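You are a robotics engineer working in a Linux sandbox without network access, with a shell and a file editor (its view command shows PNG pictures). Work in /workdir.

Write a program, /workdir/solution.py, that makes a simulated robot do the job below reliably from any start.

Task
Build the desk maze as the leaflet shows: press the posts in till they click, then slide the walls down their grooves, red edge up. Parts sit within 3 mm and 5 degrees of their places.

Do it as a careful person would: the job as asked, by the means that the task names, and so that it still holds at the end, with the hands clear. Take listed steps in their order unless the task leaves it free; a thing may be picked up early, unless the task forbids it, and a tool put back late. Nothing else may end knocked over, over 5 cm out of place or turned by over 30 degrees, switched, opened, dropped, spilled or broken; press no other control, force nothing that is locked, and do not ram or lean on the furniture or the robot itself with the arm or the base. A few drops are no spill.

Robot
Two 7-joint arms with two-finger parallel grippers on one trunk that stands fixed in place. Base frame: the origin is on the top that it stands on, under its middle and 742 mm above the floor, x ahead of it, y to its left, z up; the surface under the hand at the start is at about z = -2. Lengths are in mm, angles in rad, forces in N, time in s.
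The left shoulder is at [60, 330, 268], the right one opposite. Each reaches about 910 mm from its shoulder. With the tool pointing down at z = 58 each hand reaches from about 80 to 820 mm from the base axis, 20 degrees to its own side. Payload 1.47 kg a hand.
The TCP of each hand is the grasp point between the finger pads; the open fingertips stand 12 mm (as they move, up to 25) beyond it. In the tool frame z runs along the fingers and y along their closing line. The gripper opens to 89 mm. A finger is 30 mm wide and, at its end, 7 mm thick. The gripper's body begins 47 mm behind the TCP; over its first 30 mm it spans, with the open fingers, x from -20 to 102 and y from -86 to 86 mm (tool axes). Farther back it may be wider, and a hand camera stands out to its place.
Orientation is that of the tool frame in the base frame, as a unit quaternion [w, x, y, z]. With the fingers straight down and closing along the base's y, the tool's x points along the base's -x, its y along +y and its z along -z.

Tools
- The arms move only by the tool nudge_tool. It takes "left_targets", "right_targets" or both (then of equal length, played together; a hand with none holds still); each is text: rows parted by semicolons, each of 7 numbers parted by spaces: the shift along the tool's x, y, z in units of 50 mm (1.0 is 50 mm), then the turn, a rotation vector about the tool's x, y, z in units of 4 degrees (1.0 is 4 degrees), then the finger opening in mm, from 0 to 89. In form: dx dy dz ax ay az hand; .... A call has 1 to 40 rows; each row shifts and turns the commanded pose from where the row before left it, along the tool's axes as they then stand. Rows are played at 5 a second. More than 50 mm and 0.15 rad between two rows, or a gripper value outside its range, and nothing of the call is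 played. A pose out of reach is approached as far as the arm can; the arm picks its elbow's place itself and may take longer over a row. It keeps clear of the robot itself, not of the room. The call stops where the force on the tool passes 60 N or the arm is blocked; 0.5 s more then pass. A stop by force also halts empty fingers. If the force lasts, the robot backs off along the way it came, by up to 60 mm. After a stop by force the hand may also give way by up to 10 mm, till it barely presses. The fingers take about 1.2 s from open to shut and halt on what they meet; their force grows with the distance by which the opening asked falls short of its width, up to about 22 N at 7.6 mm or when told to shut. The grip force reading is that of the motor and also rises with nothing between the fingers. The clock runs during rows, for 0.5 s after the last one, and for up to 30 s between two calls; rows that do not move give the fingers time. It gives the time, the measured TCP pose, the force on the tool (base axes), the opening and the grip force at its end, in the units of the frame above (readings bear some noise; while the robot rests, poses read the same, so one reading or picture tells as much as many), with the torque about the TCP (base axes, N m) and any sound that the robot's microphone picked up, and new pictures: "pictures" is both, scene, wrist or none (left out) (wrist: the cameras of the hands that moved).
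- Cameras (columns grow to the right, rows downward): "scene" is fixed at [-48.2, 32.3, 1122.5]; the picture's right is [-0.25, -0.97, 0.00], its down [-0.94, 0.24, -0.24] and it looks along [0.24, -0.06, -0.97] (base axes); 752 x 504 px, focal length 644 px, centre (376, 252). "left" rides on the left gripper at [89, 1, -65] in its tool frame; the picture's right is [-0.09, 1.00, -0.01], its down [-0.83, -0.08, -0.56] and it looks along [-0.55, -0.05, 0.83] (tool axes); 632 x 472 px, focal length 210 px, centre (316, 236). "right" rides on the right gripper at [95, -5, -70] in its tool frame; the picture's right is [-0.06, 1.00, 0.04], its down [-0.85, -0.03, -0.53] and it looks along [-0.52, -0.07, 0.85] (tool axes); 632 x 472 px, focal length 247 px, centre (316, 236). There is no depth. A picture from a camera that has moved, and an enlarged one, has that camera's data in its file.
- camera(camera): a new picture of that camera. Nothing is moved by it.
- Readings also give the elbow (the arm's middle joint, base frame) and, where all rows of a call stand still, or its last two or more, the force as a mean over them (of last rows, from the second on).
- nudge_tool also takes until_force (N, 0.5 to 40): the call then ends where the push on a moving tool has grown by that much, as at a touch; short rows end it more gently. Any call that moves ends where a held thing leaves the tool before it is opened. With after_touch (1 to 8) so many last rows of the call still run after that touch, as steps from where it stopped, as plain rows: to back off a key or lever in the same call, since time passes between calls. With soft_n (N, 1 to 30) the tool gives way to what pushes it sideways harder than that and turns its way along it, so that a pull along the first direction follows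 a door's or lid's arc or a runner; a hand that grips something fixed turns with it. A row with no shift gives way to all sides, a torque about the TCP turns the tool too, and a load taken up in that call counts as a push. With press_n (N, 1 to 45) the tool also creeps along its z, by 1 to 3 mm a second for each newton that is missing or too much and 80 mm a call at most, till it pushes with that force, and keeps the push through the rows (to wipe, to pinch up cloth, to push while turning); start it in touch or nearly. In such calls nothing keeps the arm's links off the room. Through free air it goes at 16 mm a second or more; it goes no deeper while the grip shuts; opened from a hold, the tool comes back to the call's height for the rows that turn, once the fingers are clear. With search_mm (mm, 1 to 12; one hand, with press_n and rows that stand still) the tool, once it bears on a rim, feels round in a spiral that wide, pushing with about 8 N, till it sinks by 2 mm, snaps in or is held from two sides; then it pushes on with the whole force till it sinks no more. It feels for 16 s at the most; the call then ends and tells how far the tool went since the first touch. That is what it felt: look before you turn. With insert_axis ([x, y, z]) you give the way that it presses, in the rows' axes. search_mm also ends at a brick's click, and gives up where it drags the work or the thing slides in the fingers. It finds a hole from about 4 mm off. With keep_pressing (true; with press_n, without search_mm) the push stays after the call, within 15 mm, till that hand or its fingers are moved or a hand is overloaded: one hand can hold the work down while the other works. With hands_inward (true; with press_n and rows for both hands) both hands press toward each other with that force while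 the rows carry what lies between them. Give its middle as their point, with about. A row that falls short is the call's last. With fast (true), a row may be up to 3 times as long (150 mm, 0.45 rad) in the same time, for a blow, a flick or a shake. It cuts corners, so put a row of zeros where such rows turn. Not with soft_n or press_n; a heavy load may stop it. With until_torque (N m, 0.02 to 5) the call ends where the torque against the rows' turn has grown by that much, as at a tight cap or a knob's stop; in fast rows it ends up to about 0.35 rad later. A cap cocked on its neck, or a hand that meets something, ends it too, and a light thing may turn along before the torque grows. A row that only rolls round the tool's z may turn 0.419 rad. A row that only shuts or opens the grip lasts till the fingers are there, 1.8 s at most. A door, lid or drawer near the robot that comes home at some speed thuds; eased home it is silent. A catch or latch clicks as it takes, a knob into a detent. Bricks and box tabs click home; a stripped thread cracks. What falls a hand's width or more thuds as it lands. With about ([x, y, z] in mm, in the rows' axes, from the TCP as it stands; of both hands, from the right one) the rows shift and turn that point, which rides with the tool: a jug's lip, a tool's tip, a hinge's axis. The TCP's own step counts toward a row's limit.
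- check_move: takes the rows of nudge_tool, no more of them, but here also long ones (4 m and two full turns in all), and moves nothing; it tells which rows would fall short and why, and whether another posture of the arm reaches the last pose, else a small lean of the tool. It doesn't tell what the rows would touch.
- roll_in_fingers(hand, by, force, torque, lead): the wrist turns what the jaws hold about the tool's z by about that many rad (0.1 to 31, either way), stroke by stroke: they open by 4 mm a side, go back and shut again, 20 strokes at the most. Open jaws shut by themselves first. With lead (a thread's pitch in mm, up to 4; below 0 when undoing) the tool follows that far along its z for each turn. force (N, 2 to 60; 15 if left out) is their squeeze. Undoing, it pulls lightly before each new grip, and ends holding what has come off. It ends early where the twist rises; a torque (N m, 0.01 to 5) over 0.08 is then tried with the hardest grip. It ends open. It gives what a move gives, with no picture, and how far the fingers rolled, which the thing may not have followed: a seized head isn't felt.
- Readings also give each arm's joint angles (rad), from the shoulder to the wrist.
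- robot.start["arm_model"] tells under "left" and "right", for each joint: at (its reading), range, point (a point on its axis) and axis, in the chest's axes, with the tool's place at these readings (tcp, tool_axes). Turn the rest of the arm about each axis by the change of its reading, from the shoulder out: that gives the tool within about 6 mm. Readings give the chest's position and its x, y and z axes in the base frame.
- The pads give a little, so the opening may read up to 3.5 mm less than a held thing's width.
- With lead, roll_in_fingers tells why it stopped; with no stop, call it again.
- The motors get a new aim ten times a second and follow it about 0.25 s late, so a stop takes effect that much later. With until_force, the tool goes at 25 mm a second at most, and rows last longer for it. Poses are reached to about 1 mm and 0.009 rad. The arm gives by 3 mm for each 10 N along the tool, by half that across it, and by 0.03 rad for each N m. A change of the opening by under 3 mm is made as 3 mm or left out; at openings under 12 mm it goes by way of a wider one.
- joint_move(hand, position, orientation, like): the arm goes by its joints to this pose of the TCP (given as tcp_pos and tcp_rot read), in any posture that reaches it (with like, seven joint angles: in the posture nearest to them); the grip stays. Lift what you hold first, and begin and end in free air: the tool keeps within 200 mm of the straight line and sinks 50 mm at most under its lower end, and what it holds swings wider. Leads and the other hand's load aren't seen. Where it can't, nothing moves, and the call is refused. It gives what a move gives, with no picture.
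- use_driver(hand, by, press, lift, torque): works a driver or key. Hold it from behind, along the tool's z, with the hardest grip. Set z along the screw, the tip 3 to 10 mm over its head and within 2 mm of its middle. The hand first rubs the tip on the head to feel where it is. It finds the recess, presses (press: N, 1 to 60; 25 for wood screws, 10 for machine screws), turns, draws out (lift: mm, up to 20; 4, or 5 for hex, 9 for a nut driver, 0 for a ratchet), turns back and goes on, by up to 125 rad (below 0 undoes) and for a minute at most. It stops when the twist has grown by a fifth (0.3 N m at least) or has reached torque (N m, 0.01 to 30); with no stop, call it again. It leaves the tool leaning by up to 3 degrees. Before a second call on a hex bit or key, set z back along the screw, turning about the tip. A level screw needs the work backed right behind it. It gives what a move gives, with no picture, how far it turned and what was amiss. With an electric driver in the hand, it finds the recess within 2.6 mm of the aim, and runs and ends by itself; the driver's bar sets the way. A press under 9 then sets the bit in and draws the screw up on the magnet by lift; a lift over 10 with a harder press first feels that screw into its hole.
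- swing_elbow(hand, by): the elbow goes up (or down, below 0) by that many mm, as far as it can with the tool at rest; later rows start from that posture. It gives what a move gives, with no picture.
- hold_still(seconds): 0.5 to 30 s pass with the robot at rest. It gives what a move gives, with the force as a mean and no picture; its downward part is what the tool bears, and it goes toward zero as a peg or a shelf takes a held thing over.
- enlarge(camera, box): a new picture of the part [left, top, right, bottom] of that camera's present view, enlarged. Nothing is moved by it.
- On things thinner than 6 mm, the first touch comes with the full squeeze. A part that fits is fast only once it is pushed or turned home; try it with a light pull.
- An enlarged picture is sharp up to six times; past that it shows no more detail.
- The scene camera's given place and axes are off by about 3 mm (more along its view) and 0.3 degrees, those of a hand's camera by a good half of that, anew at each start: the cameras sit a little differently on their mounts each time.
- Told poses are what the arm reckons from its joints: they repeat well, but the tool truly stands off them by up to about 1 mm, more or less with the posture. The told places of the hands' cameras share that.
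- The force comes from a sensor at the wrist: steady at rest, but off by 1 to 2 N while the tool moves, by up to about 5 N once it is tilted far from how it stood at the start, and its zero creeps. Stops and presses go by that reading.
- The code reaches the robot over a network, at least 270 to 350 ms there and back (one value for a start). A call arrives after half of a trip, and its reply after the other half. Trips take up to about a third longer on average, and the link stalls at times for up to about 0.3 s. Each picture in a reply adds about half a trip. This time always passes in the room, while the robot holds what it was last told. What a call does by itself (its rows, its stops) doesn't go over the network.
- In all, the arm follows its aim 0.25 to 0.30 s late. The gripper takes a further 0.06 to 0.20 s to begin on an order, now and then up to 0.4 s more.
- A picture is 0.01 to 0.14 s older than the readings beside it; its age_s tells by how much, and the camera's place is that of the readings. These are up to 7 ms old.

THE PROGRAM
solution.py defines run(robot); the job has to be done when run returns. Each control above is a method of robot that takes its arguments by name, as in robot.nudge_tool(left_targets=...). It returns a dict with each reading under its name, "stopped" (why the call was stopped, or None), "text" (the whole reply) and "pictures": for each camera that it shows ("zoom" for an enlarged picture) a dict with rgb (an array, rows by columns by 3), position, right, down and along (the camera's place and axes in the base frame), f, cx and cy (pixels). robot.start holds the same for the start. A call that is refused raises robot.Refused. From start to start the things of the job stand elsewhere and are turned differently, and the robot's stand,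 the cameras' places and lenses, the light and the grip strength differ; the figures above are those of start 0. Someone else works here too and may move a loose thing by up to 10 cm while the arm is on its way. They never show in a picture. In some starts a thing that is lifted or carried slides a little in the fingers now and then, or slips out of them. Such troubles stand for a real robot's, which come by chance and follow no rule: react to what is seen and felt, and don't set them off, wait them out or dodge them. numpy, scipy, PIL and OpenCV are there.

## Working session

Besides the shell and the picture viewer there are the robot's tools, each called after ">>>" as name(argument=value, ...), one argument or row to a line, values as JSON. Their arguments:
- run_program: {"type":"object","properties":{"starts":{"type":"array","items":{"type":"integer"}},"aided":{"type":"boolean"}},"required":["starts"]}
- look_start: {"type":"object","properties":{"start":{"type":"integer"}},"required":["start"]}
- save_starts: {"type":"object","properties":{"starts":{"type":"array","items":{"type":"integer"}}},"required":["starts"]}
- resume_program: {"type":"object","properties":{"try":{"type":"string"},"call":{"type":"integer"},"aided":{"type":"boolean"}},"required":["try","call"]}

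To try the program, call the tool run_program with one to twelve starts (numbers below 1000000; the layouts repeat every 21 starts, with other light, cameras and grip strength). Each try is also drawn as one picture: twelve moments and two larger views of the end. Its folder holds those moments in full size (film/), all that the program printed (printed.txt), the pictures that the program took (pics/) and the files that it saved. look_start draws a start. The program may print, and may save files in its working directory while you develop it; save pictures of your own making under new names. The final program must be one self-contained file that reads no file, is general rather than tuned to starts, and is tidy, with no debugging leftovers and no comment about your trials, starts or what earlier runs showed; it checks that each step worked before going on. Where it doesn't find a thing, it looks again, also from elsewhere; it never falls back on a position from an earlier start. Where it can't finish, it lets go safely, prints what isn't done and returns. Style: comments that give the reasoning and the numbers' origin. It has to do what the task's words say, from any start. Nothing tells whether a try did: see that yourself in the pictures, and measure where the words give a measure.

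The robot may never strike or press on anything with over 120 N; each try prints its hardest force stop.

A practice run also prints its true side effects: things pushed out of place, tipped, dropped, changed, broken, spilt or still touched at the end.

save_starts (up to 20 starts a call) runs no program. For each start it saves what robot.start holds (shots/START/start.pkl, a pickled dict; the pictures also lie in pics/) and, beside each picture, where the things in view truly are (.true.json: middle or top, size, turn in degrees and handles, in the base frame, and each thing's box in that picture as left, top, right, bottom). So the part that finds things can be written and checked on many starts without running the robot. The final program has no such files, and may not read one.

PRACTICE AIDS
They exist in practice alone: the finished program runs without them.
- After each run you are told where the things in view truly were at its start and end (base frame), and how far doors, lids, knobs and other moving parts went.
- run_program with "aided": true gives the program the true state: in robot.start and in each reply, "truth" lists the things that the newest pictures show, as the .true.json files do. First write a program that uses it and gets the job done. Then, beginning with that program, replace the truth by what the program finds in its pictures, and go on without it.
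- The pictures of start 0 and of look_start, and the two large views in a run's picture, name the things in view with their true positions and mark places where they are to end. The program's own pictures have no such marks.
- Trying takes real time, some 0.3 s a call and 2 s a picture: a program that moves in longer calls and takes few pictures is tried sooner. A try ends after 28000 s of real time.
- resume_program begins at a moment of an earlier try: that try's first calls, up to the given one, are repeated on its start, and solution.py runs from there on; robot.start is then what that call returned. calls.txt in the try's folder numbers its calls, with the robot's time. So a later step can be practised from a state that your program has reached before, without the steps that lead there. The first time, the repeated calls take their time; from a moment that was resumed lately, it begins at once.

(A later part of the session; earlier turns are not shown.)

```bash
cd /workdir/src; cat p5*.py p6*.py
```

```text
# --------------------------------------------------------------------------- the arms

# The words by which a reply tells why a move has stopped.
TOUCH, OVERLOAD, NEAR_BODY = "row's line", "passed its limit", "robot's body"


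def finger_solids(tool, opening):
    """The fingers: 7 mm thick over their last 12 mm and 13 mm behind that."""
    tip, half = fingertip(opening), opening / 2
    return [(tool, box(30, (side * half, side * (half + thick)), (tip - back, tip - front)))
            for side in (-1, 1) for thick, front, back in ((7, 0, 12), (13, 12, 50))]


def hand_solids(tool, opening):
    """The whole hand, as outlined in pictures that the other hand took of it."""
    return finger_solids(tool, opening) + [(tool, bounds) for bounds in (
        box(26, opening + 72, (-32, fingertip(opening) - 38)),  # finger links
        box(20, 116 + 0.68 * opening, (-75, -32)),              # knuckles
        box(52, 100, (-90, -45)),                               # body
        box(76, 104, (-215, -90)),                              # motor and flange
        box((-58, 0), 34, (-120, -78)),                         # plug
        box((0, 114), 48, (-105, -52)))]                        # camera


class Chain:
    """The joints of an arm, as told by robot.start."""

    def __init__(self, start, hand):
        model = start["arm_model"][hand]
        chest = pose(start["chest position"], np.transpose(start["chest axes"]))
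        self.rest = np.array(model["at"])
        self.low, self.high = np.transpose(model["range"]) + [[0.08], [-0.08]]  # nearer, the elbow swings out
        self.low[1:3], self.high[2] = (-1.5, -1.2), 1.2  # beyond these the arm folds onto its own column
        self.points = apply(chest, model["point"])
        self.axes = unit(np.array(model["axis"]) @ chest[:3, :3].T)
        self.tool = chest @ pose(model["tcp"], Rotation.from_matrix(np.transpose(model["tool_axes"])).as_matrix())
        self.shoulder = self.points[0]

    def forward(self, joints):
        """The tool's pose, and a point and a direction for each joint's axis."""
        frame, points, axes = np.eye(4), [], []
        for point, axis, angle in zip(self.points, self.axes, joints - self.rest):
            points.append(apply(frame, point))
            axes.append(frame[:3, :3] @ axis)
            spin = rotation(angle * axis)
            frame = frame @ pose(point - spin @ point, spin)
        return frame @ self.tool, np.array(points), np.array(axes)

    def solve(self, target, joints):
        """Joint angles near these for a tool pose, or None. The third joint is spared: the elbow stays up."""
        ease = np.array([1, 1, 0.25, 1, 1, 1, 1])
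        low, high = np.minimum(self.low, joints), np.maximum(self.high, joints)  # the robot may have gone farther
        for _ in range(30):
            tool, points, axes = self.forward(joints)
            error = np.r_[(target - tool)[:3, 3] / 300, rotation_vector(target @ inverse(tool))]
            if np.abs(error).max() < 5e-4:
                return joints
            slopes = np.vstack([np.cross(axes, tool[:3, 3] - points).T / 300, axes.T]) * ease
            step = ease * (slopes.T @ np.linalg.solve(slopes @ slopes.T + 1e-4 * np.eye(6), error))
            free = joints + step * min(1, 0.5 / max(np.abs(step).max(), 1e-9))
            joints = np.clip(free, low, high)
            ease = np.where(joints == free, ease, 0.02)
        return None

    def posture(self, target):
        """An elbow-up posture for a tool pose, or None."""
        outward = bearing(target[:3, 3] - 250 * target[:3, 2] - self.shoulder)  # of the wrist
        seed = np.array([self.axes[0, 2] * outward, 0, 0, 2.4, 0, 0.7, 0])
        tool, _, axes = self.forward(seed)
        spin = Rotation.from_matrix((target @ inverse(tool))[:3, :3]).as_quat()
        roll = wrap(2 * np.arctan2(spin[:3] @ axes[6], spin[3]))
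        # Near the ends of its range, the last joint may do better from the other end.
        rolls = (np.clip(roll, -2.8, 2.8), -np.sign(roll) * 2.8)[:1 + (abs(roll) > 2)]
        postures = [self.solve(target, np.r_[seed[:6], roll]) for roll in rolls]
        return min((joints for joints in postures if joints is not None), key=lambda j: abs(j[2]), default=None)

    def links(self, joints):
        """Solids of the shoulder with the upper arm, and of the forearm with the wrist."""
        _, points, axes = self.forward(joints)
        inward = self.axes[0, 2] * axes[1]  # the two arms are mirror images
        upper = rod(points[1] - 55 * inward, points[1] + 105 * inward, 42) + rod(points[1], points[3], 48)
        upper += rod(points[1] + 55 * inward, (2 * points[1] + points[3]) / 3 + 55 * inward, 42)
        lower = rod(points[3], points[5], 45) + rod(points[5] - 65 * axes[5], points[5] + 65 * axes[5], 40)
        return upper, lower + rod(points[6] - 60 * axes[6], points[6] + 60 * axes[6], 40)


class Arm:
    """One arm with its gripper and camera. Poses are mended by `offset` on the way in and out."""

    def __init__(self, robot, hand):
        self.robot, self.hand = robot, hand
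        self.chain = Chain(robot.start, hand)
        self.offset = self.mount = np.eye(4)
        self.clicked = False
        self.knocks = 0  # how often it has run into something
        self.refused = []  # postures to which the robot has found no way
        self.read(robot.start)
        self.aim = self.told  # rows add to the commanded pose, which no reply tells
        self.opening = min(self.width, WIDE)
        self.lens = View(robot.camera(camera=hand)["pictures"][hand])
        self.bracket = inverse(self.told) @ self.lens.told
        self.part = self.held = None  # what it holds, and that part's pose in the tool frame

    @property
    def tool(self):
        return self.offset @ self.told

    def read(self, reply):
        w, x, y, z = reply[self.hand + "_tcp_rot"]
        self.told = pose(reply[self.hand + "_tcp_pos"], Rotation.from_quat([x, y, z, w]).as_matrix())
        self.joints = np.array(reply[self.hand + "_joint angles"])
        self.width = reply[self.hand + "_grip_width"]
        self.force = np.array(reply[self.hand + "_ft_force"])
        self.clicked |= any(sound in str(reply.get("heard")) for sound in ("snap", "click"))

    def solids(self, tool, opening=None):
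        load = [(tool @ self.held, self.part.shape.bounds)] if self.part else []
        return hand_solids(tool, self.width if opening is None else opening) + load

    def stands_like(self, joints, within=0.6):
        return np.abs(joints - self.joints).max() < within

    def over(self, seat):
        """How high the held part is over the pose that it is to have."""
        return (self.tool @ self.held - seat)[2, 3]

    def move(self, control, **arguments):
        try:
            reply = control(**arguments)
        except self.robot.Refused as refusal:
            raise Trouble(f"the {self.hand} arm refused a move: {refusal}") from refusal
        self.read(reply)
        log(None, reply, self.hand)
        return reply

    def swing(self, target, joints):
        """Go by the joints, to this posture.

        With a load the robot refuses wide swings; those are made in short legs along the same way.
        """
        def leg(goal, posture):
            try:
                reply = self.robot.joint_move(
                    hand=self.hand, position=goal[:3, 3].tolist(), like=posture.tolist(),
                    orientation=np.roll(Rotation.from_matrix(goal[:3, :3]).as_quat(), 1).tolist())
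            except self.robot.Refused as refusal:
                log("refused", str(refusal)[:200], self.joints, posture, goal[:3, 3])
                return False
            self.read(reply)
            log(None, reply, self.hand)
            self.aim = self.told if reply["stopped"] else goal
            if reply["stopped"]:
                self.knocks += OVERLOAD in reply["stopped"]
                raise Trouble(reply["stopped"])
            return True

        stages = list(np.linspace(self.joints, joints, 8)[1:-1]) if self.part else []
        while not leg(inverse(self.offset) @ target, joints):
            if not stages:
                self.refused.append(joints)
                raise Trouble(f"the {self.hand} arm finds no way")
            leg(self.chain.forward(stages[0])[0], stages.pop(0))

    def rows(self, goal, step, rest=0):
        """The straight way to a told pose in rows of at most `step` mm, then `rest` still rows."""
        way, spin = (goal - self.aim)[:3, 3], rotation_vector(inverse(self.aim) @ goal)
        count = min(int(np.ceil(max(np.linalg.norm(way) / step, np.linalg.norm(spin) / 0.12) - 1e-6)), 40 - rest)
        rows = [np.r_[way @ self.aim[:3, :3] @ rotation(spin * k / count) / 50, spin / (4 * DEG)] / count
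                for k in range(count)] + [np.zeros(6)] * max(rest, count == 0)
        text = "; ".join(" ".join(f"{number:.5f}" for number in (*row, self.opening)) for row in rows)
        return {self.hand + "_targets": text}

    def reaches(self, target):
        """Whether the robot itself finds the straight way to this pose open."""
        return "fall short" not in self.robot.check_move(**self.rows(inverse(self.offset) @ target, 20))["text"]

    def glide(self, target, step=40.0, rest=0, **feeling):
        """Go straight. A stop is trouble, except at a touch that the move feels for."""
        goal = inverse(self.offset) @ target
        reply = self.move(self.robot.nudge_tool, **self.rows(goal, step, rest), **feeling)
        stopped = reply["stopped"] or ""
        if TOUCH in stopped:
            line = unit((goal - self.aim)[:3, 3])
            self.aim = shift(*line * (line @ (self.told - goal)[:3, 3])) @ goal
        else:
            self.aim = self.told if stopped else goal
        if stopped and (TOUCH not in stopped or not feeling):
            self.knocks += OVERLOAD in stopped and not feeling
            raise (Blocked if NEAR_BODY in stopped else Trouble)(stopped)
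        if "out of reach" in reply["text"] and np.linalg.norm((self.told - goal)[:3, 3]) > 3:
            self.aim = self.told
            raise Blocked(f"the {self.hand} hand fell short")

    def rise(self, by, step=40.0, rest=0, **feeling):
        self.glide(shift(z=by) @ self.offset @ self.aim, step, rest, **feeling)

    def touch_down(self, by, force, step=5.0):
        """Sink until the push has grown by `force`; returns how much of the way was left."""
        lowest = self.aim[2, 3] - by
        self.rise(-by, step, until_force=force)
        return self.told[2, 3] - lowest

    def press(self, by, force):
        """From a touch, push straight down with this force on what may give by so much.

        The arm itself gives by 0.3 mm for each newton, and stretches outward by a
        fifth of that, which would drag the board along; the aim makes up for both.
        """
        more = float(np.clip(force - self.force[2], 1, 40))
        inward = unit(np.r_[(self.chain.shoulder - self.told[:3, 3])[:2], 0])
        way = (by + 0.3 * more) * (0.2 * inward - UP)
        self.glide(shift(*way) @ self.offset @ self.aim, step=2.0, until_force=more)

    def clings(self, idle):
        """Whether the held part resists a light pull; if so, it is eased back. `idle` is the reading in free air."""
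        self.rise(8, step=3.0, rest=3)
        if np.linalg.norm(self.force - idle) < 2.2:  # lifting one side of the board takes twice that
            return False
        self.touch_down(9, force=8.0, step=2.0)
        return True

    def settle(self, target, second_look=None):
        """Come down onto a pose from 18 mm above; halfway, `second_look` may tell a better one.

        By then the joints' friction pulls as it will further down. Most of the error
        that it leaves at a held part's foot is taken out; all of it would overshoot.
        """
        self.glide(shift(z=18) @ target, step=15.0)
        self.glide(shift(z=9) @ target, step=4.0)
        foot = (0, 0, 45)
        better = second_look() if second_look else target
        error = apply(target, foot) - apply(self.tool, foot)
        self.glide(shift(*0.7 * error[:2]) @ better, step=4.0)

    def grip(self, opening):
        if abs(opening - self.opening) > 0.5:
            self.opening = opening
            self.move(self.robot.nudge_tool, **self.rows(self.aim, 1.0, 2))

    def release(self):
        self.part = self.held = None
        self.grip(self.width + 2 * GAP)

    def back_off(self):
        self.glide(self.offset @ self.aim @ shift(z=-STAND_OFF - 15), step=20)

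    def look(self, points=None):
        """A new picture, enlarged as far as these points allow."""
        if points is None:
            picture = self.robot.camera(camera=self.hand)["pictures"][self.hand]
        else:
            self.lens.frame = self.tool @ self.bracket @ self.mount
            size = np.array(self.lens.rgb.shape[1::-1])
            pixels = np.clip(self.lens.project(points), 0, size)
            span = size * np.clip((np.ptp(pixels, axis=0) / size).max() * 1.1, 1 / 6, 0.98)
            corner = np.clip((pixels.min(0) + pixels.max(0) - span) / 2, 0, size - span)
            window = np.round(np.r_[corner, corner + span]).astype(int).tolist()
            picture = self.robot.enlarge(camera=self.hand, box=window)["pictures"]["zoom"]
        view = View(picture, self.offset, self.mount)
        view.hand, view.screens = self.hand, finger_solids(self.tool, self.width + 3)
        return view


# --------------------------------------------------------------------------- the desk

class Part:
    """A loose part."""

    def __init__(self, shape, frame, distance=np.inf):
        self.shape, self.frame = shape, frame
        self.distance = distance  # of the nearest camera that has seen it there
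        self.cost = 1.0  # of taking it, when last planned
        self.bumps = 0  # of the fingers on something beside it
        self.setbacks = 0  # while in a hand
        self.failures = collections.Counter()  # by the traits of the grasps that failed on it

    @property
    def solid(self):
        return self.frame, self.shape.bounds


class Desk:
    """What is known of the things on the table."""

    def __init__(self, board, shoulders, views):
        self.board = board
        self.shapes = {"post": post_shape(board.scale), "wall": wall_shape(board.scale)}
        self.built = {"post": list(CORNERS), "wall": []}
        self.loose = []
        self.dismissed = []  # poses of what has turned out not to be a part
        # The robot's fixed parts: the camera mast on its foot and bracket, and the arms' columns.
        self.stand = [*rod((-3, 0, 0), (-3, 0, 65), 52), (np.eye(4), box((-100, 70), 54, (60, 105))),
                      *rod((-15, 0, 100), (-45, 0, 900), 22)]
        for x, y, z in shoulders:
            self.stand += rod((x, y, 0), (x, y, 16), 63) + rod((x, y, 0), (x, y, z + 50), 50)
        self.mat = Mat(board)
        for view in views:
            self.mat.add(view)
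        self.leaflet, self.back = find_leaflet(self.mat, views), find_back(self.mat)

    def seat(self, kind, place):
        """The pose of a post at a node, or of a wall on an edge."""
        if kind == "post":
            return self.board.at(place, HEIGHT / 2)
        return self.board.at(np.add(*place) / 2, HEIGHT / 2) @ turn(z=bearing(np.subtract(*place)))

    def maze(self):
        return [(self.seat(kind, place), self.shapes[kind].bounds)
                for kind, places in self.built.items() for place in places]

    def slab(self):
        return self.board.frame, self.board.scale * box(
            3 * PITCH + 2 * BOARD_RIM, 2 * PITCH + 2 * BOARD_RIM, (-BOARD_THICK, 0))

    def kit(self, but=None):
        return self.maze() + [part.solid for part in self.loose if part is not but]

    def things(self, but=None):
        """All that a hand has to keep off, apart from the robot itself: table, board, then the rest."""
        table = self.mat.plane, box(3000, 3000, (-500, 0))
        return [table, self.slab(), grown(self.leaflet, 6), *self.back, *self.kit(but)]

    def level(self, point):
        """The height of what is under a point: the board or the table."""
        frame, bounds = self.slab()
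        over = (np.abs(apply(inverse(frame), point)[:2]) < bounds[1, :2]).all()
        return self.board.z if over else self.board.table

    def levels_near(self, frame):
        """The heights on which the ends of a part at this pose may rest."""
        return sorted({self.level(point) for point in frame[:3, 3] + corners(box(60, 60, 0))})

    def way_out(self, part):
        """The shift that draws a part from under the leaflet's side; lifted there, it would tip the leaflet over."""
        sheet, (left, right) = self.leaflet[0], self.leaflet[1][:, 0] + (-12, 12)
        x, _, z = apply(inverse(sheet) @ part.frame, corners(part.shape.bounds)).T
        under = x[(z < -6) & (left < x) & (x < right)]
        return sheet[:3, 0] * min(left - under.max(initial=left), right - under.min(initial=right), key=abs)

    def cramped(self, part):
        """For a part between the board and the leaflet: by how much that gap is too narrow for a finger's 30 mm."""
        frame, (_, (end, back, _)) = self.slab()
        (x, y, _), foot = apply(inverse(frame), [part.frame[:3, 3], self.leaflet[0][:3, 3]])
        return 30 + 3 * GAP - (foot[1] - back) if abs(x) < end and y > back else 0

    def follow(self, off):
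        """The board is loose and may creep. A sighting is off by as much, so it counts by half."""
        self.board = Board(*(self.board.numbers + np.r_[off[:2] / 2, 0, 0, 0]))

    def parts(self, kind):
        return [part for part in self.loose if part.shape.kind == kind]

    def notice(self, view, centre, half):
        """Take note of the standing walls and the free-lying posts within `half` of `centre`."""
        self.mat.add(view)
        for frame in spot_walls(view, self.board.table, self.board.scale):
            self.enter(view, "wall", frame)
        for frame, rating in self.bars(view, centre, half) if len(self.built["post"]) < len(NODES) else ():
            if rating > 0.25:
                self.enter(view, "post", frame @ turn(y=np.pi / 2))

    def bars(self, view, centre, half):
        """What may be posts on the table: (pose, rating). Labels, strips and highlights rate under 0.2."""
        scale = self.board.scale
        ring = np.array([(np.cos(a), np.sin(a), 0) for a in np.arange(24) * np.pi / 12]) * 32
        for frame, contrast in spot_bars(view, (*centre[:2], self.board.table + (WIDTH - 4) * scale), half,
                                         (HEIGHT + 2) * scale, WIDTH * scale):
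            yield frame @ shift(z=(4 - WIDTH / 2) * scale), contrast * self.mat.bare(frame[:3, 3] + ring).mean() ** 2

    def enter(self, view, kind, frame):
        """Add a sighting on the table to the list of loose parts, unless something known accounts for it."""
        shape, middle = self.shapes[kind], frame[:3, 3]
        distance = np.linalg.norm(view.eye - middle)
        known = [part for part in self.parts(kind) if clearance([part.solid], [(frame, shape.bounds)]) < -1]
        screens = [self.leaflet, *self.back, *self.stand, *self.maze()]
        if kind == "post":
            screens += [part.solid for part in self.parts("wall")]
        top = apply(frame, 1.1 * corners(shape.bounds))
        top = top[top[:, 2] > middle[2]]
        if (self.level(middle) != self.board.table or distance > 1.7 * (view.eye[2] - middle[2])
                or any(apart(other, frame) < 14 for other in self.dismissed) or not view.shows(top).all()
                or not view.shows(top.mean(0), [grown(solid, 3) for solid in screens]).all()):
            return
        if not known:
            self.loose.append(Part(shape, frame, distance))
        elif distance < known[0].distance:
            known[0].frame, known[0].distance = frame, distance

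    def suspects(self, view, kind, centre):
        """Rough poses of red or white things that nothing known accounts for, the likeliest part first."""
        board, length = self.board, self.shapes[kind].size.max()
        rims = [(board.at(node), box(WIDTH, WIDTH, 0)) for node in SOCKETS]
        accounted = [grown(solid, 2) for solid in self.things()[2:] + rims + self.stand + view.screens]
        smooth, unknown = cv2.GaussianBlur(view.rgb, (0, 0), 0.8), view.covered(accounted) == 0
        broad = np.ones((int(1.7 * HEIGHT * view.pixels_per_mm(centre)) | 1,) * 2)
        light = np.log(smooth[..., ::2].min(2) + 8)
        ground = cv2.erode(np.where(unknown, light, np.median(light)), broad)
        lighter = light - cv2.dilate(ground, broad) > 0.3
        white = lighter & ~self.mat.tinted(view) & (greenness(smooth) < 0.2) & (yellowness(smooth) < 0.4)
        mask = ndimage.binary_closing(white | (redness(smooth) > 0.4), iterations=2) & unknown
        found = []
        for frame, long, wide, _, _ in patches(view, ndimage.binary_opening(mask, np.ones((3, 3))), board.z):
            # A part that has fallen or been moved lies on the board or where the mat was bare.
            line = apply(frame, np.outer(np.linspace(-0.4, 0.4, 9), (long, 0, 0)))
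            new = max(self.mat.bare(line).mean(), self.level(frame[:3, 3]) == board.z)
            on_desk = new or self.mat.bare(apply(frame, corners(box(long + 30, wide + 30, 0)))).mean() > 0.5
            if 0.3 < long / length < 2.5 and on_desk:
                doubt = abs(np.log(long / length)) + max(1 - wide / WIDTH, 0) - new
                # In a long blob, a part may make up either end.
                for end in (-1, 1) if long > 1.4 * length else (0,):
                    found.append((doubt, frame @ shift(end * (long - length) / 2)))
        if kind == "post":  # one that touches something pale merges with it, but it is still a bar
            found += [(0.5 - 7 * rating, frame) for frame, rating in self.bars(view, centre, 250)
                      if view.shows(frame[:3, 3], accounted).all()]
        else:  # of one that stands on the dark board, only the top may show
            found += [(-2, frame) for frame in spot_walls(view, board.z, board.scale)
                      if self.level(frame[:3, 3]) == board.z and view.shows(apply(frame, HEIGHT / 2 * UP), accounted)]
        lying = turn(y=np.pi / 2) if kind == "post" else np.eye(4)
        found.sort(key=lambda suspect: suspect[0] + apart(suspect[1], pose(centre)) / 300)
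        return [frame @ lying for _, frame in found if apart(frame, pose(centre)) < 250]
```

```bash
cd /workdir/src; cat p7*.py; sed -n 1,60p p1*.py; cat ../dev/e12.py ../dev/cap.py ../dev/model.py
```

```text
# --------------------------------------------------------------------------- planning

# A way for an arm to get to a tool pose: straight down from `hover`, where its posture
# is `joints`, while the other arm stands in its resting place number `rest`.
Approach = collections.namedtuple("Approach", "cost arm tool hover joints rest")

# A grasp on a part as it lies: whether by its ends instead of its sides, half turns of the
# hand, its lean along the pads, the angle by which the pads have to turn the part square,
# how far off the middle, and the gap beside each finger.
Grasp = collections.namedtuple("Grasp", "endwise flip lean askew offset gap")


def upright(frame):
    """Which axis of a pose stands most upright."""
    return np.abs(frame[2, :3]).argmax()


def alike(a, b, within=0.5):
    """Whether two poses are turned about the same."""
    return np.linalg.norm(rotation_vector(inverse(a) @ b)) < within


def squared(shape, held):
    """A part's pose in the hand once the pads have turned it square and centred it."""
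    closing = np.abs(held[1, :3]).argmax()
    normal = held[:3, closing] * np.sign(held[1, closing])
    spin = unit(np.cross(normal, (0, 1, 0))) * np.arccos(min(normal[1], 1))
    held = swung(held, (0, 0, fingertip(WIDTH) - 9), spin)
    return shift(y=-apply(held, shape.bounds.mean(0))[1]) @ held


def grasp_pose(part, grasp):
    """The tool's pose and opening for a grasp; then the part's width and pose in the hand."""
    frame, bounds, size = part.frame, part.shape.bounds, part.shape.size
    thin, long = sorted({0, 1, 2} - {upright(frame)}, key=lambda k: size[k])
    closing, along = (long, thin) if grasp.endwise else (thin, long)
    point = frame[:3, 3] + grasp.offset * frame[:3, along] + bounds[:, closing].mean() * frame[:3, closing]
    # The fingers reach 18 mm down a tall part, and to just over the foot of a low one.
    half = np.abs(frame[2, :3]) @ (bounds[1] * (np.arange(3) != long))
    point[2] += max(half - 18, 1.2 - half + 15 * abs(np.sin(grasp.lean)))
    tool = downward(point, bearing(frame[:, closing]) + (grasp.flip - 0.5) * np.pi, grasp.lean)
    # Taken askew, a standing part tips into line with the pads, and a lying one swivels.
    tool = swung(tool, point + 9 * UP, grasp.askew * (frame[:3, along] if upright(frame) == 2 else UP))
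    slant = np.arccos(min(abs(tool[:, 1] @ frame[:, closing]), 1))
    opening = size[closing] + 30 * np.tan(slant) + 2 * grasp.gap
    tool = tool @ shift(z=-fingertip(max(size[closing], 18)))
    return tool, min(opening, WIDE), size[closing], squared(part.shape, inverse(tool) @ frame)


def grasps(part):
    """The grasps worth trying on a part: [(cost, Grasp)]."""
    standing = upright(part.frame) == 2
    # A part that lies is taken at one end, which leaves room for the other hand.
    offsets = {("wall", True): (0, 10, -10, 20, -20, 32, -32, 42, -42), ("wall", False): (30, -30, 38, -38, 15, -15, 0),
               ("post", True): (0,), ("post", False): (-15, -19, -12, -8, 0, 15)}[part.shape.kind, standing]
    holds = [(False, offset, abs(offset - offsets[0]) / 60) for offset in offsets]
    if part.shape.kind == "post" and not standing:
        holds += [(True, offset, 1.0) for offset in (0, 11, -11)]
    leans = np.array([0, 8, -8, 15, -15, 25, -25, 35, -35, 43, -43]) * DEG
    skews = np.array([0, 12, -12, 24, -24]) * DEG
    return [(cost + abs(lean) * (3 if standing else 7) + 10 * abs(askew) + (GAP - gap) / 6,
             Grasp(endwise, flip, lean, askew, offset, gap))
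            for (endwise, offset, cost), flip, lean, askew, gap
            in itertools.product(holds, (0, 1), leans, skews, (GAP, 3.0))]


def purchase(shape, held, width):
    """The area, in square mm, that a pad has in common with the side of the part's body."""
    x, z = np.mgrid[-14.5:15, -24.5:0]
    points = apply(inverse(held), np.stack([x, 0 * x, z + fingertip(width)], -1))
    return (np.abs(points) < shape.bounds[1]).all(-1).sum()


def handovers(shape, held, width):
    """Grips from the red side for a second hand: [(cost, its pose in the first hand's frame)]."""
    giver = hand_solids(np.eye(4), width + 2 * GAP) + finger_solids(np.eye(4), width)
    depths, offsets, rolls = (((15, 12, 9), (0, 5, -5), 4) if shape.kind == "post"
                              else ((18,), (0, 10, -10, 20, -20), 2))
    options = []
    for depth, offset, roll in itertools.product(depths, offsets, range(rolls)):
        taker = (held @ turn(z=roll * 2 * np.pi / rolls) @ shift(offset, 0, shape.bounds[1, 2] - depth)
                 @ turn(y=np.pi) @ shift(z=-fingertip(WIDTH)))
        if -0.85 < taker[2, 2] < 0.75:  # the hands meet at 40 to 150 degrees
            opened = hand_solids(taker, np.ptp(shape.bounds[:, 1]) + 2 * GAP)
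            if clearance(giver, opened[:4] + [grown(solid, 5) for solid in opened[4:]]) > 2.5:
                options.append(((depths[0] - depth) / 4 + abs(offset) / 15 + 1 - abs(taker[1, 1]), taker))
    return sorted(options, key=lambda option: option[0])


def fit_to_build(shape, held):
    """Whether a part is held from its red side and squarely enough to be put in."""
    lean, offset = (17 * DEG, 23) if shape.kind == "wall" else (35 * DEG, 25)
    return held[2, 2] < -np.cos(lean) and abs(held[0, 3]) < offset


class Planner:
    """Chooses grasps and postures that keep the arms clear of the desk and of each other."""

    def __init__(self, arms):
        self.arms = arms
        self.desk = None
        self.onward_costs = {}
        self.rests = {hand: [] for hand in HANDS}  # (tool, joints)
        self.resting = {hand: [] for hand in HANDS}  # the arm's solids there, with the berth that the robot keeps
        for hand, outward in itertools.product(HANDS, np.array([15, 45, 75]) * DEG):
            chain = arms[hand].chain
            place = apply(shift(*chain.shoulder[:2]) @ turn(z=SIDE[hand] * outward), (250, 0, 300))
            tool = downward(place, SIDE[hand] * (outward - 105 * DEG))
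            joints = chain.posture(tool)
            self.rests[hand].append((tool, joints))
            self.resting[hand].append([grown(solid, 18) for solid in sum(chain.links(joints), hand_solids(tool, WIDE))])

    def approach(self, arm, tool, opening, lift=None, limit=np.inf):
        """The cheapest Approach to a tool pose, or None if none costs less than `limit`."""
        desk = self.desk
        hover = shift(z=desk.board.table + HOVER - tool[2, 3] if lift is None else lift) @ tool
        moving = hand_solids(tool, opening) + hand_solids(hover, opening)
        room = [clearance(moving, desk.stand) - 13]  # the robot keeps its hands some 15 mm off its own body
        low = arm.chain.posture(tool) if room[0] > 0 else None
        high = None if low is None else arm.chain.solve(hover, low)
        # With the elbow fully folded and the wrist straight, the robot lets the forearm drift to the arm's column.
        if high is None or high[3] > 2.99 and low[5] < 0.4:
            return None
        for joints, place in ((low, tool), (high, hover)):
            upper, lower = arm.chain.links(joints)
            room += [clearance(hand_solids(place, opening), upper) - 13, clearance(lower, desk.stand) - 4]
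            moving += lower
        room = min(*room, clearance(moving, [desk.leaflet, *desk.back]) + 5)
        # Tight places, a twisted upper arm and joints near their limits are best avoided.
        strain = max(12 - room, 0) / 3 + abs(high[2]) + 2 * max(abs(low[6]) - 2.7, 0) + max(1.6 - low[3], 0)
        strain += 2 * sum(np.abs(high - refused).max() < 0.3 for refused in arm.refused)
        best = None
        for rest, other in enumerate(self.resting[OTHER[arm.hand]]):
            if room <= 0 or strain + 0.3 * rest >= limit:
                break
            spare = clearance(moving, other)
            cost = strain + 0.3 * rest + (30 - spare) / 7
            if spare > 0 and cost < limit:
                best, limit = Approach(cost, arm, tool, hover, high, rest), cost
        return best

    def finger_cost(self, part, tool, opening):
        """What speaks against lowering the open hand over a part; infinite if it would touch."""
        desk = self.desk
        things = desk.things(but=part)
        hand = hand_solids(tool, opening)
        if clearance(hand, things) < 0.3:
            return np.inf
        on_table = desk.level(part.frame[:3, 3]) == desk.board.table
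        tips = apply(tool, [(x, side * (opening / 2 + y), fingertip(opening))
                            for x in range(-16, 17, 4) for side in (-1, 1) for y in (2, 5, 8)])
        clutter = 1 - desk.mat.bare(tips).mean() if on_table and tips[:, 2].min() < desk.board.z - 4 else 0
        return max(5 - clearance(hand, things[2 - on_table:]), 0) / 2 + (3 + 6 * part.bumps) * clutter

    def onward_cost(self, hand, shape, held, width, place):
        """Of getting a part so held to its place: directly, by the other hand, or set down and taken anew."""
        key = hand, place, *np.round(held[:3] * (10, 10, 10, 1)).flat
        if key not in self.onward_costs:
            grips = [(0, hand, held)] if fit_to_build(shape, held) else [
                (extra, OTHER[hand], inverse(taker) @ held) for extra, taker in handovers(shape, held, width)[:1]]
            self.onward_costs[key] = min((extra for extra, last, grip in grips
                                          if self.placing(self.arms[last], shape, grip, place)), default=4)
        return self.onward_costs[key]

    def pick(self, part, place, limit, hovering=False):
        """The cheapest way under `limit` to take a part for a place, as (Approach, Grasp), or None.

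        If an arm is `hovering` over the part already, its present posture is favoured.
        """
        choices = []
        for hand, (cost, grasp) in itertools.product(HANDS, grasps(part)):
            far = np.linalg.norm(part.frame[:2, 3] - self.arms[hand].chain.shoulder[:2]) / 500
            failed = sum(part.failures[trait] for trait in (hand, *enumerate(grasp), (hand, grasp)))
            choices.append((cost + far + failed, hand, grasp))
        best = None
        for cost, hand, grasp in sorted(choices):
            if cost >= limit:
                break
            tool, opening, width, held = grasp_pose(part, grasp)
            cost += max(120 / (purchase(part.shape, held, width) + 1) - 1, 0) ** 2 * 4
            cost += self.finger_cost(part, tool, opening) if cost < limit else 0
            way = self.approach(self.arms[hand], tool, opening, limit=limit - cost) if cost < limit else None
            cost += way.cost + 1.2 * (hovering and not way.arm.stands_like(way.joints)) if way else np.inf
            cost += self.onward_cost(hand, part.shape, held, width, place) if cost < limit else 0
            if cost < limit:
                best, limit = (way._replace(cost=cost), grasp), cost - 0.1
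        return best

    def escapes(self, part):
        """Straight ways by which a part can slide, if possible to where it can be grasped: [(cost, number, way)]."""
        desk = self.desk
        on_table = int(desk.level(part.frame[:3, 3]) == desk.board.table)
        things = desk.things(but=part)[1:] + desk.stand
        core = grown(part.solid, -2.5)[1]  # so thinned, it touches neither what it rests on nor what it leans against
        tightest = min(clearance([(part.frame, core)], things), 0) - 0.5
        plain = [grasp for cost, grasp in grasps(part) if cost < 1.1 and grasp.gap == GAP and not grasp.lean]
        ways = []
        for number in range(24):
            step, cost = desk.board.frame[:3, :3] @ rotation((0, 0, number * 15 * DEG))[:, 0] * 15, 0
            for way in np.outer(range(1, 28), step):
                moved = Part(part.shape, shift(*way) @ part.frame)
                if clearance([(moved.frame, core)], things) < tightest:
                    break
                # Where the mat has never been seen bare, something may stand that must not be pushed.
                cost += 1 + 12 * on_table * (~desk.mat.bare(apply(moved.frame, corners(core)))).mean()
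                room = max(clearance(hand_solids(*grasp_pose(moved, grasp)[:2]), things[1 - on_table:])
                           for grasp in plain)
                ways.append((cost + 10 * part.failures[number] + 60 * (room < 1) - min(room, 12) / 2, number, way))
        return sorted(ways, key=lambda way: way[0])

    def dragging(self, part):
        """For a part that cannot be grasped: (Approach of shut fingertips onto its top, where to drag it), or None."""
        things, long = self.desk.things(but=part), part.frame[:3, part.shape.size.argmax()]
        top = part.frame[:3, 3] + UP * (part.shape.bounds[1] / np.abs(part.frame[2, :3]).clip(0.01)).min()
        leans = [(0, 0), *((0, y) for y in (0.3, -0.3, 0.6, -0.6)), *((x, 0) for x in (0.4, -0.4, 0.7, -0.7))]
        firsts = []
        for along, (x, y), k, arm in itertools.product((0, 0.3, -0.3), leans, range(24), self.arms.values()):
            point = top + along * part.shape.size.max() * long * (1, 1, 0)
            tool = (downward(point, bearing(long) + k * 15 * DEG) @ turn(x, y)
                    @ shift(13 * np.sign(y), -6 * np.sign(x), -fingertip(0)))  # leaning, their lower edge touches
            if part.shape.kind == "post" and abs(tool[:3, :2] @ np.sign([x, y]) @ long) > 0.85:
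                continue  # that edge would wedge in the groove
            if clearance(hand_solids(tool, 0), things) > 0 and (first := self.approach(arm, tool, 0, limit=5)):
                firsts.append(first._replace(cost=first.cost + abs(x) + abs(y) + 3 * abs(along)))
        firsts.sort(key=lambda first: first.cost)
        for (_, number, way), first in itertools.product(self.escapes(part), firsts):
            swept = [solid for k in np.linspace(0, 1, 12) for solid in hand_solids(shift(*k * way) @ first.tool, 0)]
            last = clearance(swept, things) > 0 and self.approach(first.arm, shift(*way) @ first.tool, 0, limit=5)
            if last:
                part.failures[number] += 1  # should it take more drags, they go other ways
                return first._replace(rest=max(first.rest, last.rest)), way
        return None

    def placing(self, arm, shape, held, place):
        """(Approach, the part's final pose) for putting in a part so held, or None."""
        turns, opening, options = 4 if shape.kind == "post" else 2, shape.size[1] + 2 * GAP, []
        for k in range(turns if fit_to_build(shape, held) else 0):
            seat = self.desk.seat(shape.kind, place) @ turn(z=k * 2 * np.pi / turns)
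            tool = seat @ inverse(held)
            way = self.approach(arm, tool, opening)
            if way and clearance(hand_solids(tool, opening), [self.desk.slab(), *self.desk.maze()]) > 1:
                options.append((way.cost + abs(way.joints[6] - arm.joints[6]) / 10, way, seat))
        return min(options, key=lambda option: option[0])[1:] if options else None

    def meeting(self, giver):
        """Approaches of the giving and of the taking hand for a hand-over, or None.

        The hands lean toward each other over the board, where nothing tall stands.
        """
        taker, options = self.arms[OTHER[giver.hand]], []
        for extra, relative in handovers(giver.part.shape, giver.held, giver.width)[:4]:
            down, across = unit(relative[:3, 2] + UP), SIDE[giver.hand] * unit(relative[:3, 2] - UP)
            pair = pose(giver.held[:3, 3], np.column_stack([np.cross(down, across), across, -down]))
            height = HOVER + 60 * (relative[2, 2] < -0.6)  # nearly level hands need more room below
            for ahead, yaw in itertools.product((340, 300, 390), (0, 0.35, -0.35)):
                tool = shift(ahead, 0, self.desk.board.table + height) @ turn(z=yaw) @ inverse(pair)
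                ways = (self.approach(giver, tool, giver.width, 0),
                        self.approach(taker, tool @ relative @ shift(z=-STAND_OFF), WIDTH + 2 * GAP, 0))
                both = hand_solids(tool, giver.width) + hand_solids(tool @ relative, WIDTH)
                if all(ways) and clearance(both, self.desk.things()) > 8:
                    options.append((extra + abs(yaw) + ways[0].cost + ways[1].cost, ways))
        return min(options, key=lambda option: option[0])[1] if options else None

    def viewpoint(self, point, height, heading):
        """An Approach from which an empty hand sees a point, facing near `heading`; or None."""
        hands = sorted(HANDS, key=lambda hand: -SIDE[hand] * point[1])
        for back, swerve, hand in itertools.product((0, 90, 180), (0, 1, -1, 2, -2, 3), hands):
            arm = self.arms[hand]
            tool = downward((*point[:2], self.desk.board.table + height), heading + swerve) @ shift(x=back)
            arm.lens.frame = tool @ arm.bracket
            if not arm.part and arm.lens.shows(point, [self.desk.leaflet, *self.desk.stand], border=40).all():
                way = self.approach(arm, tool, WIDE, 0, limit=1.3)
                if way:
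                    return way
        return None

    def route(self, arm, tool, joints):
        """How high to lift before and after a move by the joints: (start, end, the end's joints)."""
        things, ends, routes = self.desk.things(), [(arm.tool, arm.joints), (tool, joints)], []
        for height in self.desk.board.table + HOVER + np.arange(0, 181, 45):
            for k, (frame, posture) in enumerate(ends):
                lifted = shift(z=max(height - frame[2, 3], 0)) @ frame
                if (posture := arm.chain.solve(lifted, posture)) is not None:
                    ends[k] = lifted, posture
            (start, first), (end, last) = ends
            room = [clearance(arm.solids(arm.chain.forward(between)[0]), things)
                    for between in np.linspace(first, last, 20)]
            if min(room) > min(20, room[0] - 2, room[-1] - 2):
                return start, end, last
            if min(room) > 5:
                routes.append((start, end, last))
        if not routes:
            raise Trouble(f"the {arm.hand} arm has no clear way")
        return routes[-1]

    def free_spot(self, arm):
        """An Approach for setting the held part down level on bare mat, with room around it."""
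        desk, shape = self.desk, arm.part.shape
        top = -np.eye(3)[upright(arm.held)] * np.sign(arm.held[2, upright(arm.held)])
        level = np.array([np.roll(top, 1), np.cross(top, np.roll(top, 1)), top])
        if shape.kind == "post" and top[2]:  # aslant, so that it keels over between the pads
            level = (downward((0, 0, 0), 0, -0.6) @ arm.held)[:3, :3]
        height = -(corners(shape.bounds) @ level[2]).min()
        room = ndimage.distance_transform_edt(ndimage.binary_closing(desk.mat.seen, iterations=2)) * Mat.STEP
        spots = []
        for cell in np.argwhere(room[::15, ::15] > 25) * 15:
            point = apply(desk.mat.plane, [*(cell[::-1] * Mat.STEP - Mat.HALF), height])
            near, far = sorted(np.linalg.norm(point[:2] - other.chain.shoulder[:2]) for other in self.arms.values())
            awkward = max(300 - near, far - 700, 150 - point[0], 0)  # for either hand to take it from there
            narrow = max(60 - room[tuple(cell)], 0)
            spots.append((narrow / 6 + awkward / 20 + apart(pose(point), arm.tool) / 500, *point))
        best, limit = None, 20
        for (cost, *point), yaw in itertools.product(sorted(spots), np.arange(8) * np.pi / 4):
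            if cost >= limit:
                break
            tool = shift(*point) @ turn(z=yaw) @ pose(axes=level) @ inverse(arm.held)
            gap = clearance(arm.solids(tool, arm.width + 2 * GAP), desk.things()[1:])
            cost += (30 - gap) / 8
            if gap > 5 and cost < limit and (way := self.approach(arm, tool, arm.width + 2 * GAP, limit=limit - cost)):
                best, limit = way, cost + way.cost - 0.3
        if best is None:
            raise Trouble("there is no free spot on the table")
        return best
"""Build the desk maze: eight posts into their sockets, then the walls into the grooves.

The hand cameras find the board, the leaflet and the loose parts. Posts lie flat, so
one hand picks a post up and the other takes it by its red end and presses it in.
Walls stand red edge up and go straight from the table into their grooves. Every part
is looked at before it is gripped, in the hand, and again where it has been put.

Units are mm, rad, N and s. Poses are 4 x 4 matrices in the base frame.
"""
import collections
import contextlib
import copy
import itertools

import cv2
import numpy as np
from scipy import ndimage
from scipy.optimize import least_squares
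from scipy.spatial.transform import Rotation

HANDS = ("left", "right")
SIDE = {"left": 1, "right": -1}
OTHER = {"left": "right", "right": "left"}
UP = np.array([0.0, 0.0, 1.0])
DEG = np.pi / 180

WIDE = 88.0       # the gripper's widest opening
GAP = 6.0         # between an open finger and its part: thrice what sight and arm are off by
HOVER = 140.0     # of the TCP over the table in transit: a held wall clears the maze by 40 mm
STAND_OFF = 45.0  # from which the taking hand closes in at a hand-over

# The kit at scale 1, as measured in enlarged pictures. The real kit is a few percent
# larger or smaller as a whole; its scale is taken from the pitch of the sockets.
PITCH = 96.0
WIDTH = 12.0        # of posts and of walls
HEIGHT = 36.0       # of walls, and of posts without their peg
PEG = 8.0           # length of the peg
CORE = 6.0          # width of the peg, which is the post's core between its grooves
GROOVE = 4.6
CAP = 0.6           # thickness of the red layer
WALL_BODY = 82.4
WALL_LENGTH = 88.4  # with both tongues
TONGUE = 3.6
BOARD_THICK = 16.0
BOARD_RIM = 19.0    # from the outer sockets to the board's edge
LABEL = 60.0        # side of the START and GOAL squares
LEAFLET_SLOPE = 60 * DEG  # of the leaflet's stand
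LEAFLET_HEIGHT = 325.0    # an A3 sheet on its side, and a tenth to spare

# Nodes of the grid are (column, row), seen as on the leaflet: START lies in the cell
# at the front left, GOAL in that at the back right. The corner posts come fitted.
NODES = [(i, j) for j in range(3) for i in range(4)]
CORNERS = [(0, 0), (3, 0), (0, 2), (3, 2)]
SOCKETS = [node for node in NODES if node not in CORNERS]
EDGES = [(a, b) for a, b in itertools.combinations(NODES, 2)
         if abs(a[0] - b[0]) + abs(a[1] - b[1]) == 1]


class Trouble(Exception):
    """A step has not worked; whoever catches this looks afresh and tries again."""

_run0=_run
def _run(robot):
    import os,glob
    robot.start.update({k:v for k,v in _M.items() if k not in robot.start})
    r=robot.hold_still(seconds=0.5); robot.start.update(r); _S["cap"]=_CAP
    s=os.getcwd().split('_')[-1]
    f=min((f for f in glob.glob('/workdir/runs/*_%s/state*.pkl'%s)),key=lambda f:(abs(int(f[-8:-4])+1-r['t'])>2,-int(f.split('/')[-2][:3]) if abs(int(f[-8:-4])+1-r['t'])<=2 else abs(int(f[-8:-4])-r['t'])))
    print(f,r['t'],flush=True)
    def survey(self): _restore(self,f); [self.desk.mat.tints.setdefault(h,list(self.desk.mat.tints.values())[0]) for h in HANDS]
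    Builder.survey=survey
    _run0(robot)
_CAP=330

_M={'arm_model': {'left': {'at': [-0.85451, -0.5414, 0.78906, 2.29197, 0.39183, 1.27374, 2.8777], 'range': [[-3.05433, 3.05433], [-2.02458, 2.05949], [-3.05433, 3.05433], [-0.05236, 3.15905], [-3.05433, 3.05433], [-1.65806, 3.10669], [-3.05433, 3.05433]], 'point': [[60.0, 330.0, 0.0], [60.0, 330.0, 0.0], [-39.1, 216.1, 251.1], [9.8, 215.6, 270.2], [354.0, 277.6, 238.2], [354.0, 277.6, 238.2], [427.3, 297.4, 141.2]], 'axis': [[0.0, 0.0, -1.0], [-0.7543, 0.6565, 0.0], [0.3383, 0.3887, -0.857], [-0.132, 0.9213, 0.3657], [-0.9231, -0.2487, 0.2932], [-0.2599, 0.9656, 0.0006], [0.0006, -0.0005, 1.0]], 'slides': [False, False, False, False, False, False, False], 'tcp': [427.2, 297.4, -8.6], 'tool_axes': [[-1.0, 0.0009, 0.0006], [0.0009, 1.0, 0.0005], [-0.0006, 0.0005, -1.0]]}, 'right': {'at': [0.76986, -0.23859, -0.10018, 1.9539, -0.02321, 1.42646, -2.46301], 'range': [[-3.05433, 3.05433], [-2.02458, 2.05949], [-3.05433, 3.05433], [-0.05236, 3.15905], [-3.05433, 3.05433], [-1.65806, 3.10669], [-3.05433, 3.05433]], 'point': [[60.0, -330.0, 0.0], [60.0, -330.0, 0.0], [10.3, -378.2, 284.7], [50.4, -346.7, 297.1], [324.7, -129.1, 324.0], [324.7, -129.1, 324.0], [383.8, -81.6, 226.9]], 'axis': [[0.0, 0.0, 1.0], [-0.696, 0.7181, 0.0], [-0.1698, -0.1645, 0.9717], [-0.6227, 0.7821, 0.0237], [0.7719, 0.6189, -0.1451], [-0.6255, 0.7802, 0.0006], [-0.0013, -0.0003, -1.0]], 'slides': [False, False, False, False, False, False, False], 'tcp': [383.6, -81.6, 77.1], 'tool_axes': [[-1.0, 0.0029, 0.0013], [0.0029, 1.0, -0.0003], [-0.0013, -0.0003, -1.0]]}}, 'chest position': [-0.2, -0.1, 267.9], 'chest axes': [[1.0, -0.0002, 0.0], [0.0002, 1.0, 0.0], [0.0, 0.0, 1.0]]}
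```

```bash
cd /workdir/runs; ls | tail -5; ls 047*/ | head -50; tail -40 047*/printed.txt | cut -c1-220
```

```text
046_start224
046_start226
046_start230
046_start235
047_start222
calls.txt
d001.jpg
d001.pkl
d002.jpg
d002.pkl
d003.jpg
d003.pkl
d004.jpg
d004.pkl
d005.jpg
d005.pkl
d006.jpg
d006.pkl
d007.jpg
d007.pkl
d008.jpg
d008.pkl
d009.jpg
d009.pkl
film
film.png
log.txt
pics
printed.txt
solution.py
Not finished: time cap.
Posts missing: [(2, 2)]
Walls missing: [((1, 0), (1, 1)), ((2, 1), (2, 2)), ((0, 2), (1, 2)), ((1, 2), (2, 2)), ((2, 2), (3, 2)), ((0, 0), (0, 1)), ((3, 0), (3, 1)), ((0, 1), (0, 2)), ((3, 1), (3, 2)), ((0, 0), (1, 0)), ((1, 0), (2, 0)), ((2, 0
time cap
```

View /workdir/runs/047_start222/film.png

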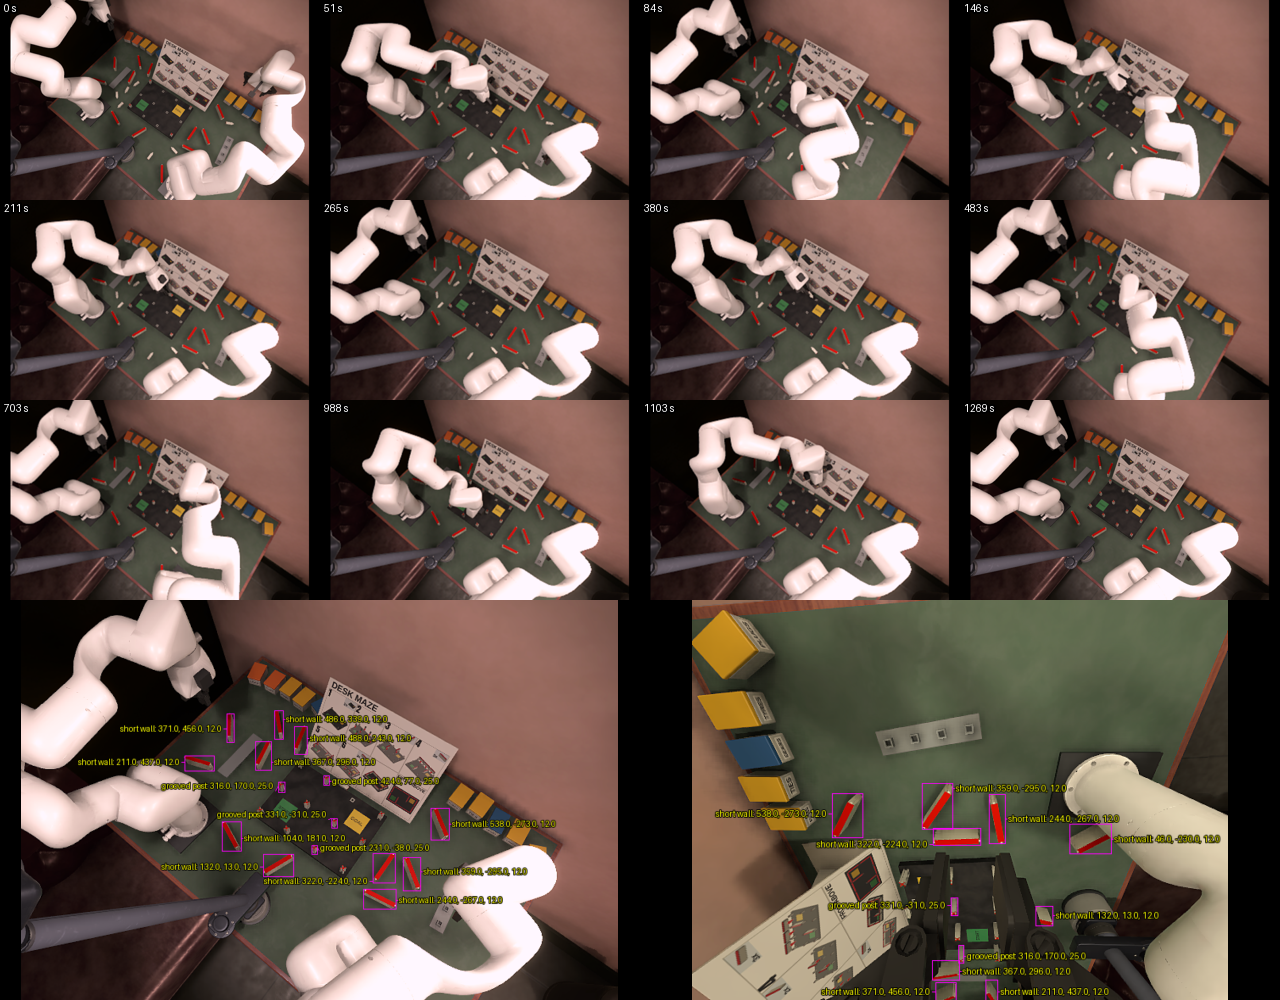

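```bash
cd /workdir/runs; cut -c1-200 047*/log.txt | head -90
```

```text
/workdir/runs/046_start222/state0918.pkl 920.1
 930.7 examine post [455.9 33.7 -0.22] [0.16 0.30 -0.00] [-1.00 0.00 0.00] 0.86 d001
 952.7 pulled 24.20 [-20.2 -4.17 -0.19] [4.90 1.30 14.5] 
 960.4 board again [327.7 19.2 10.2 -1.49 1.05] 
 968.5 examine post [455.9 33.5 -0.22] [-0.01 -0.16 0.00] [-1.00 -0.00 0.00] 0.85 d002
 992.6 pulled 24.07 [-20.5 -4.33 -0.09] [5.00 1.30 14.6] 
1001.7 board again [328.1 19.5 10.2 -1.49 1.05] 
1009.7 examine post [455.7 33.2 -0.20] [-0.18 -0.27 0.02] [-1.00 -0.00 0.00] 0.78 d003
1035.0 pulled 24.54 [-20.5 -4.24 -0.29] [4.90 -0.20 14.3] 
1045.8 board again [327.7 19.3 10.2 -1.49 1.05] 
1051.9 examine post [455.6 33.5 -0.19] [-0.18 0.23 0.01] [-1.00 -0.00 0.00] 0.66 d004
1078.9 pulled 24.11 [-20.5 -4.09 -0.19] [4.50 0.70 14.0] 
1091.4 board again [327.7 19.0 10.2 -1.49 1.05] 
1097.5 examine post [455.5 33.5 -0.23] [-0.07 0.06 -0.04] [-1.00 0.00 0.00] 0.88 d005
1119.2 pulled 24.04 [-19.0 -3.87 -0.19] [4.80 0.90 14.6] 
1127.0 board again [327.7 19.4 10.2 -1.49 1.05] 
1135.3 examine post [456.0 33.5 -0.23] [0.49 0.03 0.00] [-1.00 0.00 0.00] 0.84 d006
1158.7 pulled 24.13 [-20.7 -4.76 -0.19] [4.50 0.30 13.8] 
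1167.5 board again [328.0 19.8 10.2 -1.49 1.05] 
1175.8 examine post [455.6 33.4 -0.20] [-0.38 -0.15 0.03] [-1.00 0.00 0.00] 0.82 d007
1200.5 pulled 24.42 [-20.1 -4.17 -0.09] [5.20 0.30 13.9] 
1211.0 board again [328.0 19.3 10.2 -1.49 1.05] 
1217.0 examine post [455.7 33.4 -0.19] [0.05 0.01 0.01] [-1.00 -0.00 0.00] 0.76 d008
1236.7 pulled 24.40 [-20.8 -3.98 -0.09] [4.60 0.40 12.2] 
1248.8 board again [327.6 19.3 10.2 -1.49 1.05] 
1254.8 examine post [457.2 33.6 1.75] [1.52 0.23 1.94] [-0.33 0.94 0.02] 0.75 d009
1266.7 CRASH nce(kind, place)
    ~~~~~~~~~~~~^^^^^^^^^^^^^
  File "solution.py", line 2086, in advance
    self.fetch(kind, place)
    ~~~~~~~~~~^^^^^^^^^^^^^
  File "solution.py", line 1863, in fetch
    return self.pull_board(min(lacking, 30)) if lacking > 8 else self.drag(parts[0])
           ~~~~~~~~~~~~~~~^^^^^^^^^^^^^^^^^^
  File "solution.py", line 1834, in pull_board
    arm.grip(0)
    ~~~~~~~~^^^
  File "solution.py", line 1002, in grip
    self.move(self.robot.nudge_tool, **self.rows(self.aim, 1.0, 2))
    ~~~~~~~~~^^^^^^^^^^^^^^^^^^^^^^^^^^^^^^^^^^^^^^^^^^^^^^^^^^^^^^
  File "solution.py", line 897, in move
    log(None, reply, self.hand)
    ~~~^^^^^^^^^^^^^^^^^^^^^^^^
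  File "solution.py", line 2203, in log
    if r["t"] - _S["t0"] > _S.get("cap", 3000): raise RuntimeError("time cap")
                                                ^^^^^^^^^^^^^^^^^^^^^^^^^^^^^^
RuntimeError: time cap
 
1266.7 !! Not finished: time cap.
1266.7 !! Posts missing: [(2, 2)]
1266.7 !! Walls missing: [((1, 0), (1, 1)), ((2, 1), (2, 2)), ((0, 2), (1, 2)), ((1, 2), (2, 2)), ((2, 2), (3, 2)), ((0, 0), (0, 1)), ((3, 0), (3, 1)), ((0, 1), (0, 2)), ((3, 1), (3, 2)), ((0, 0), (1,
1269.0 !! time cap
```

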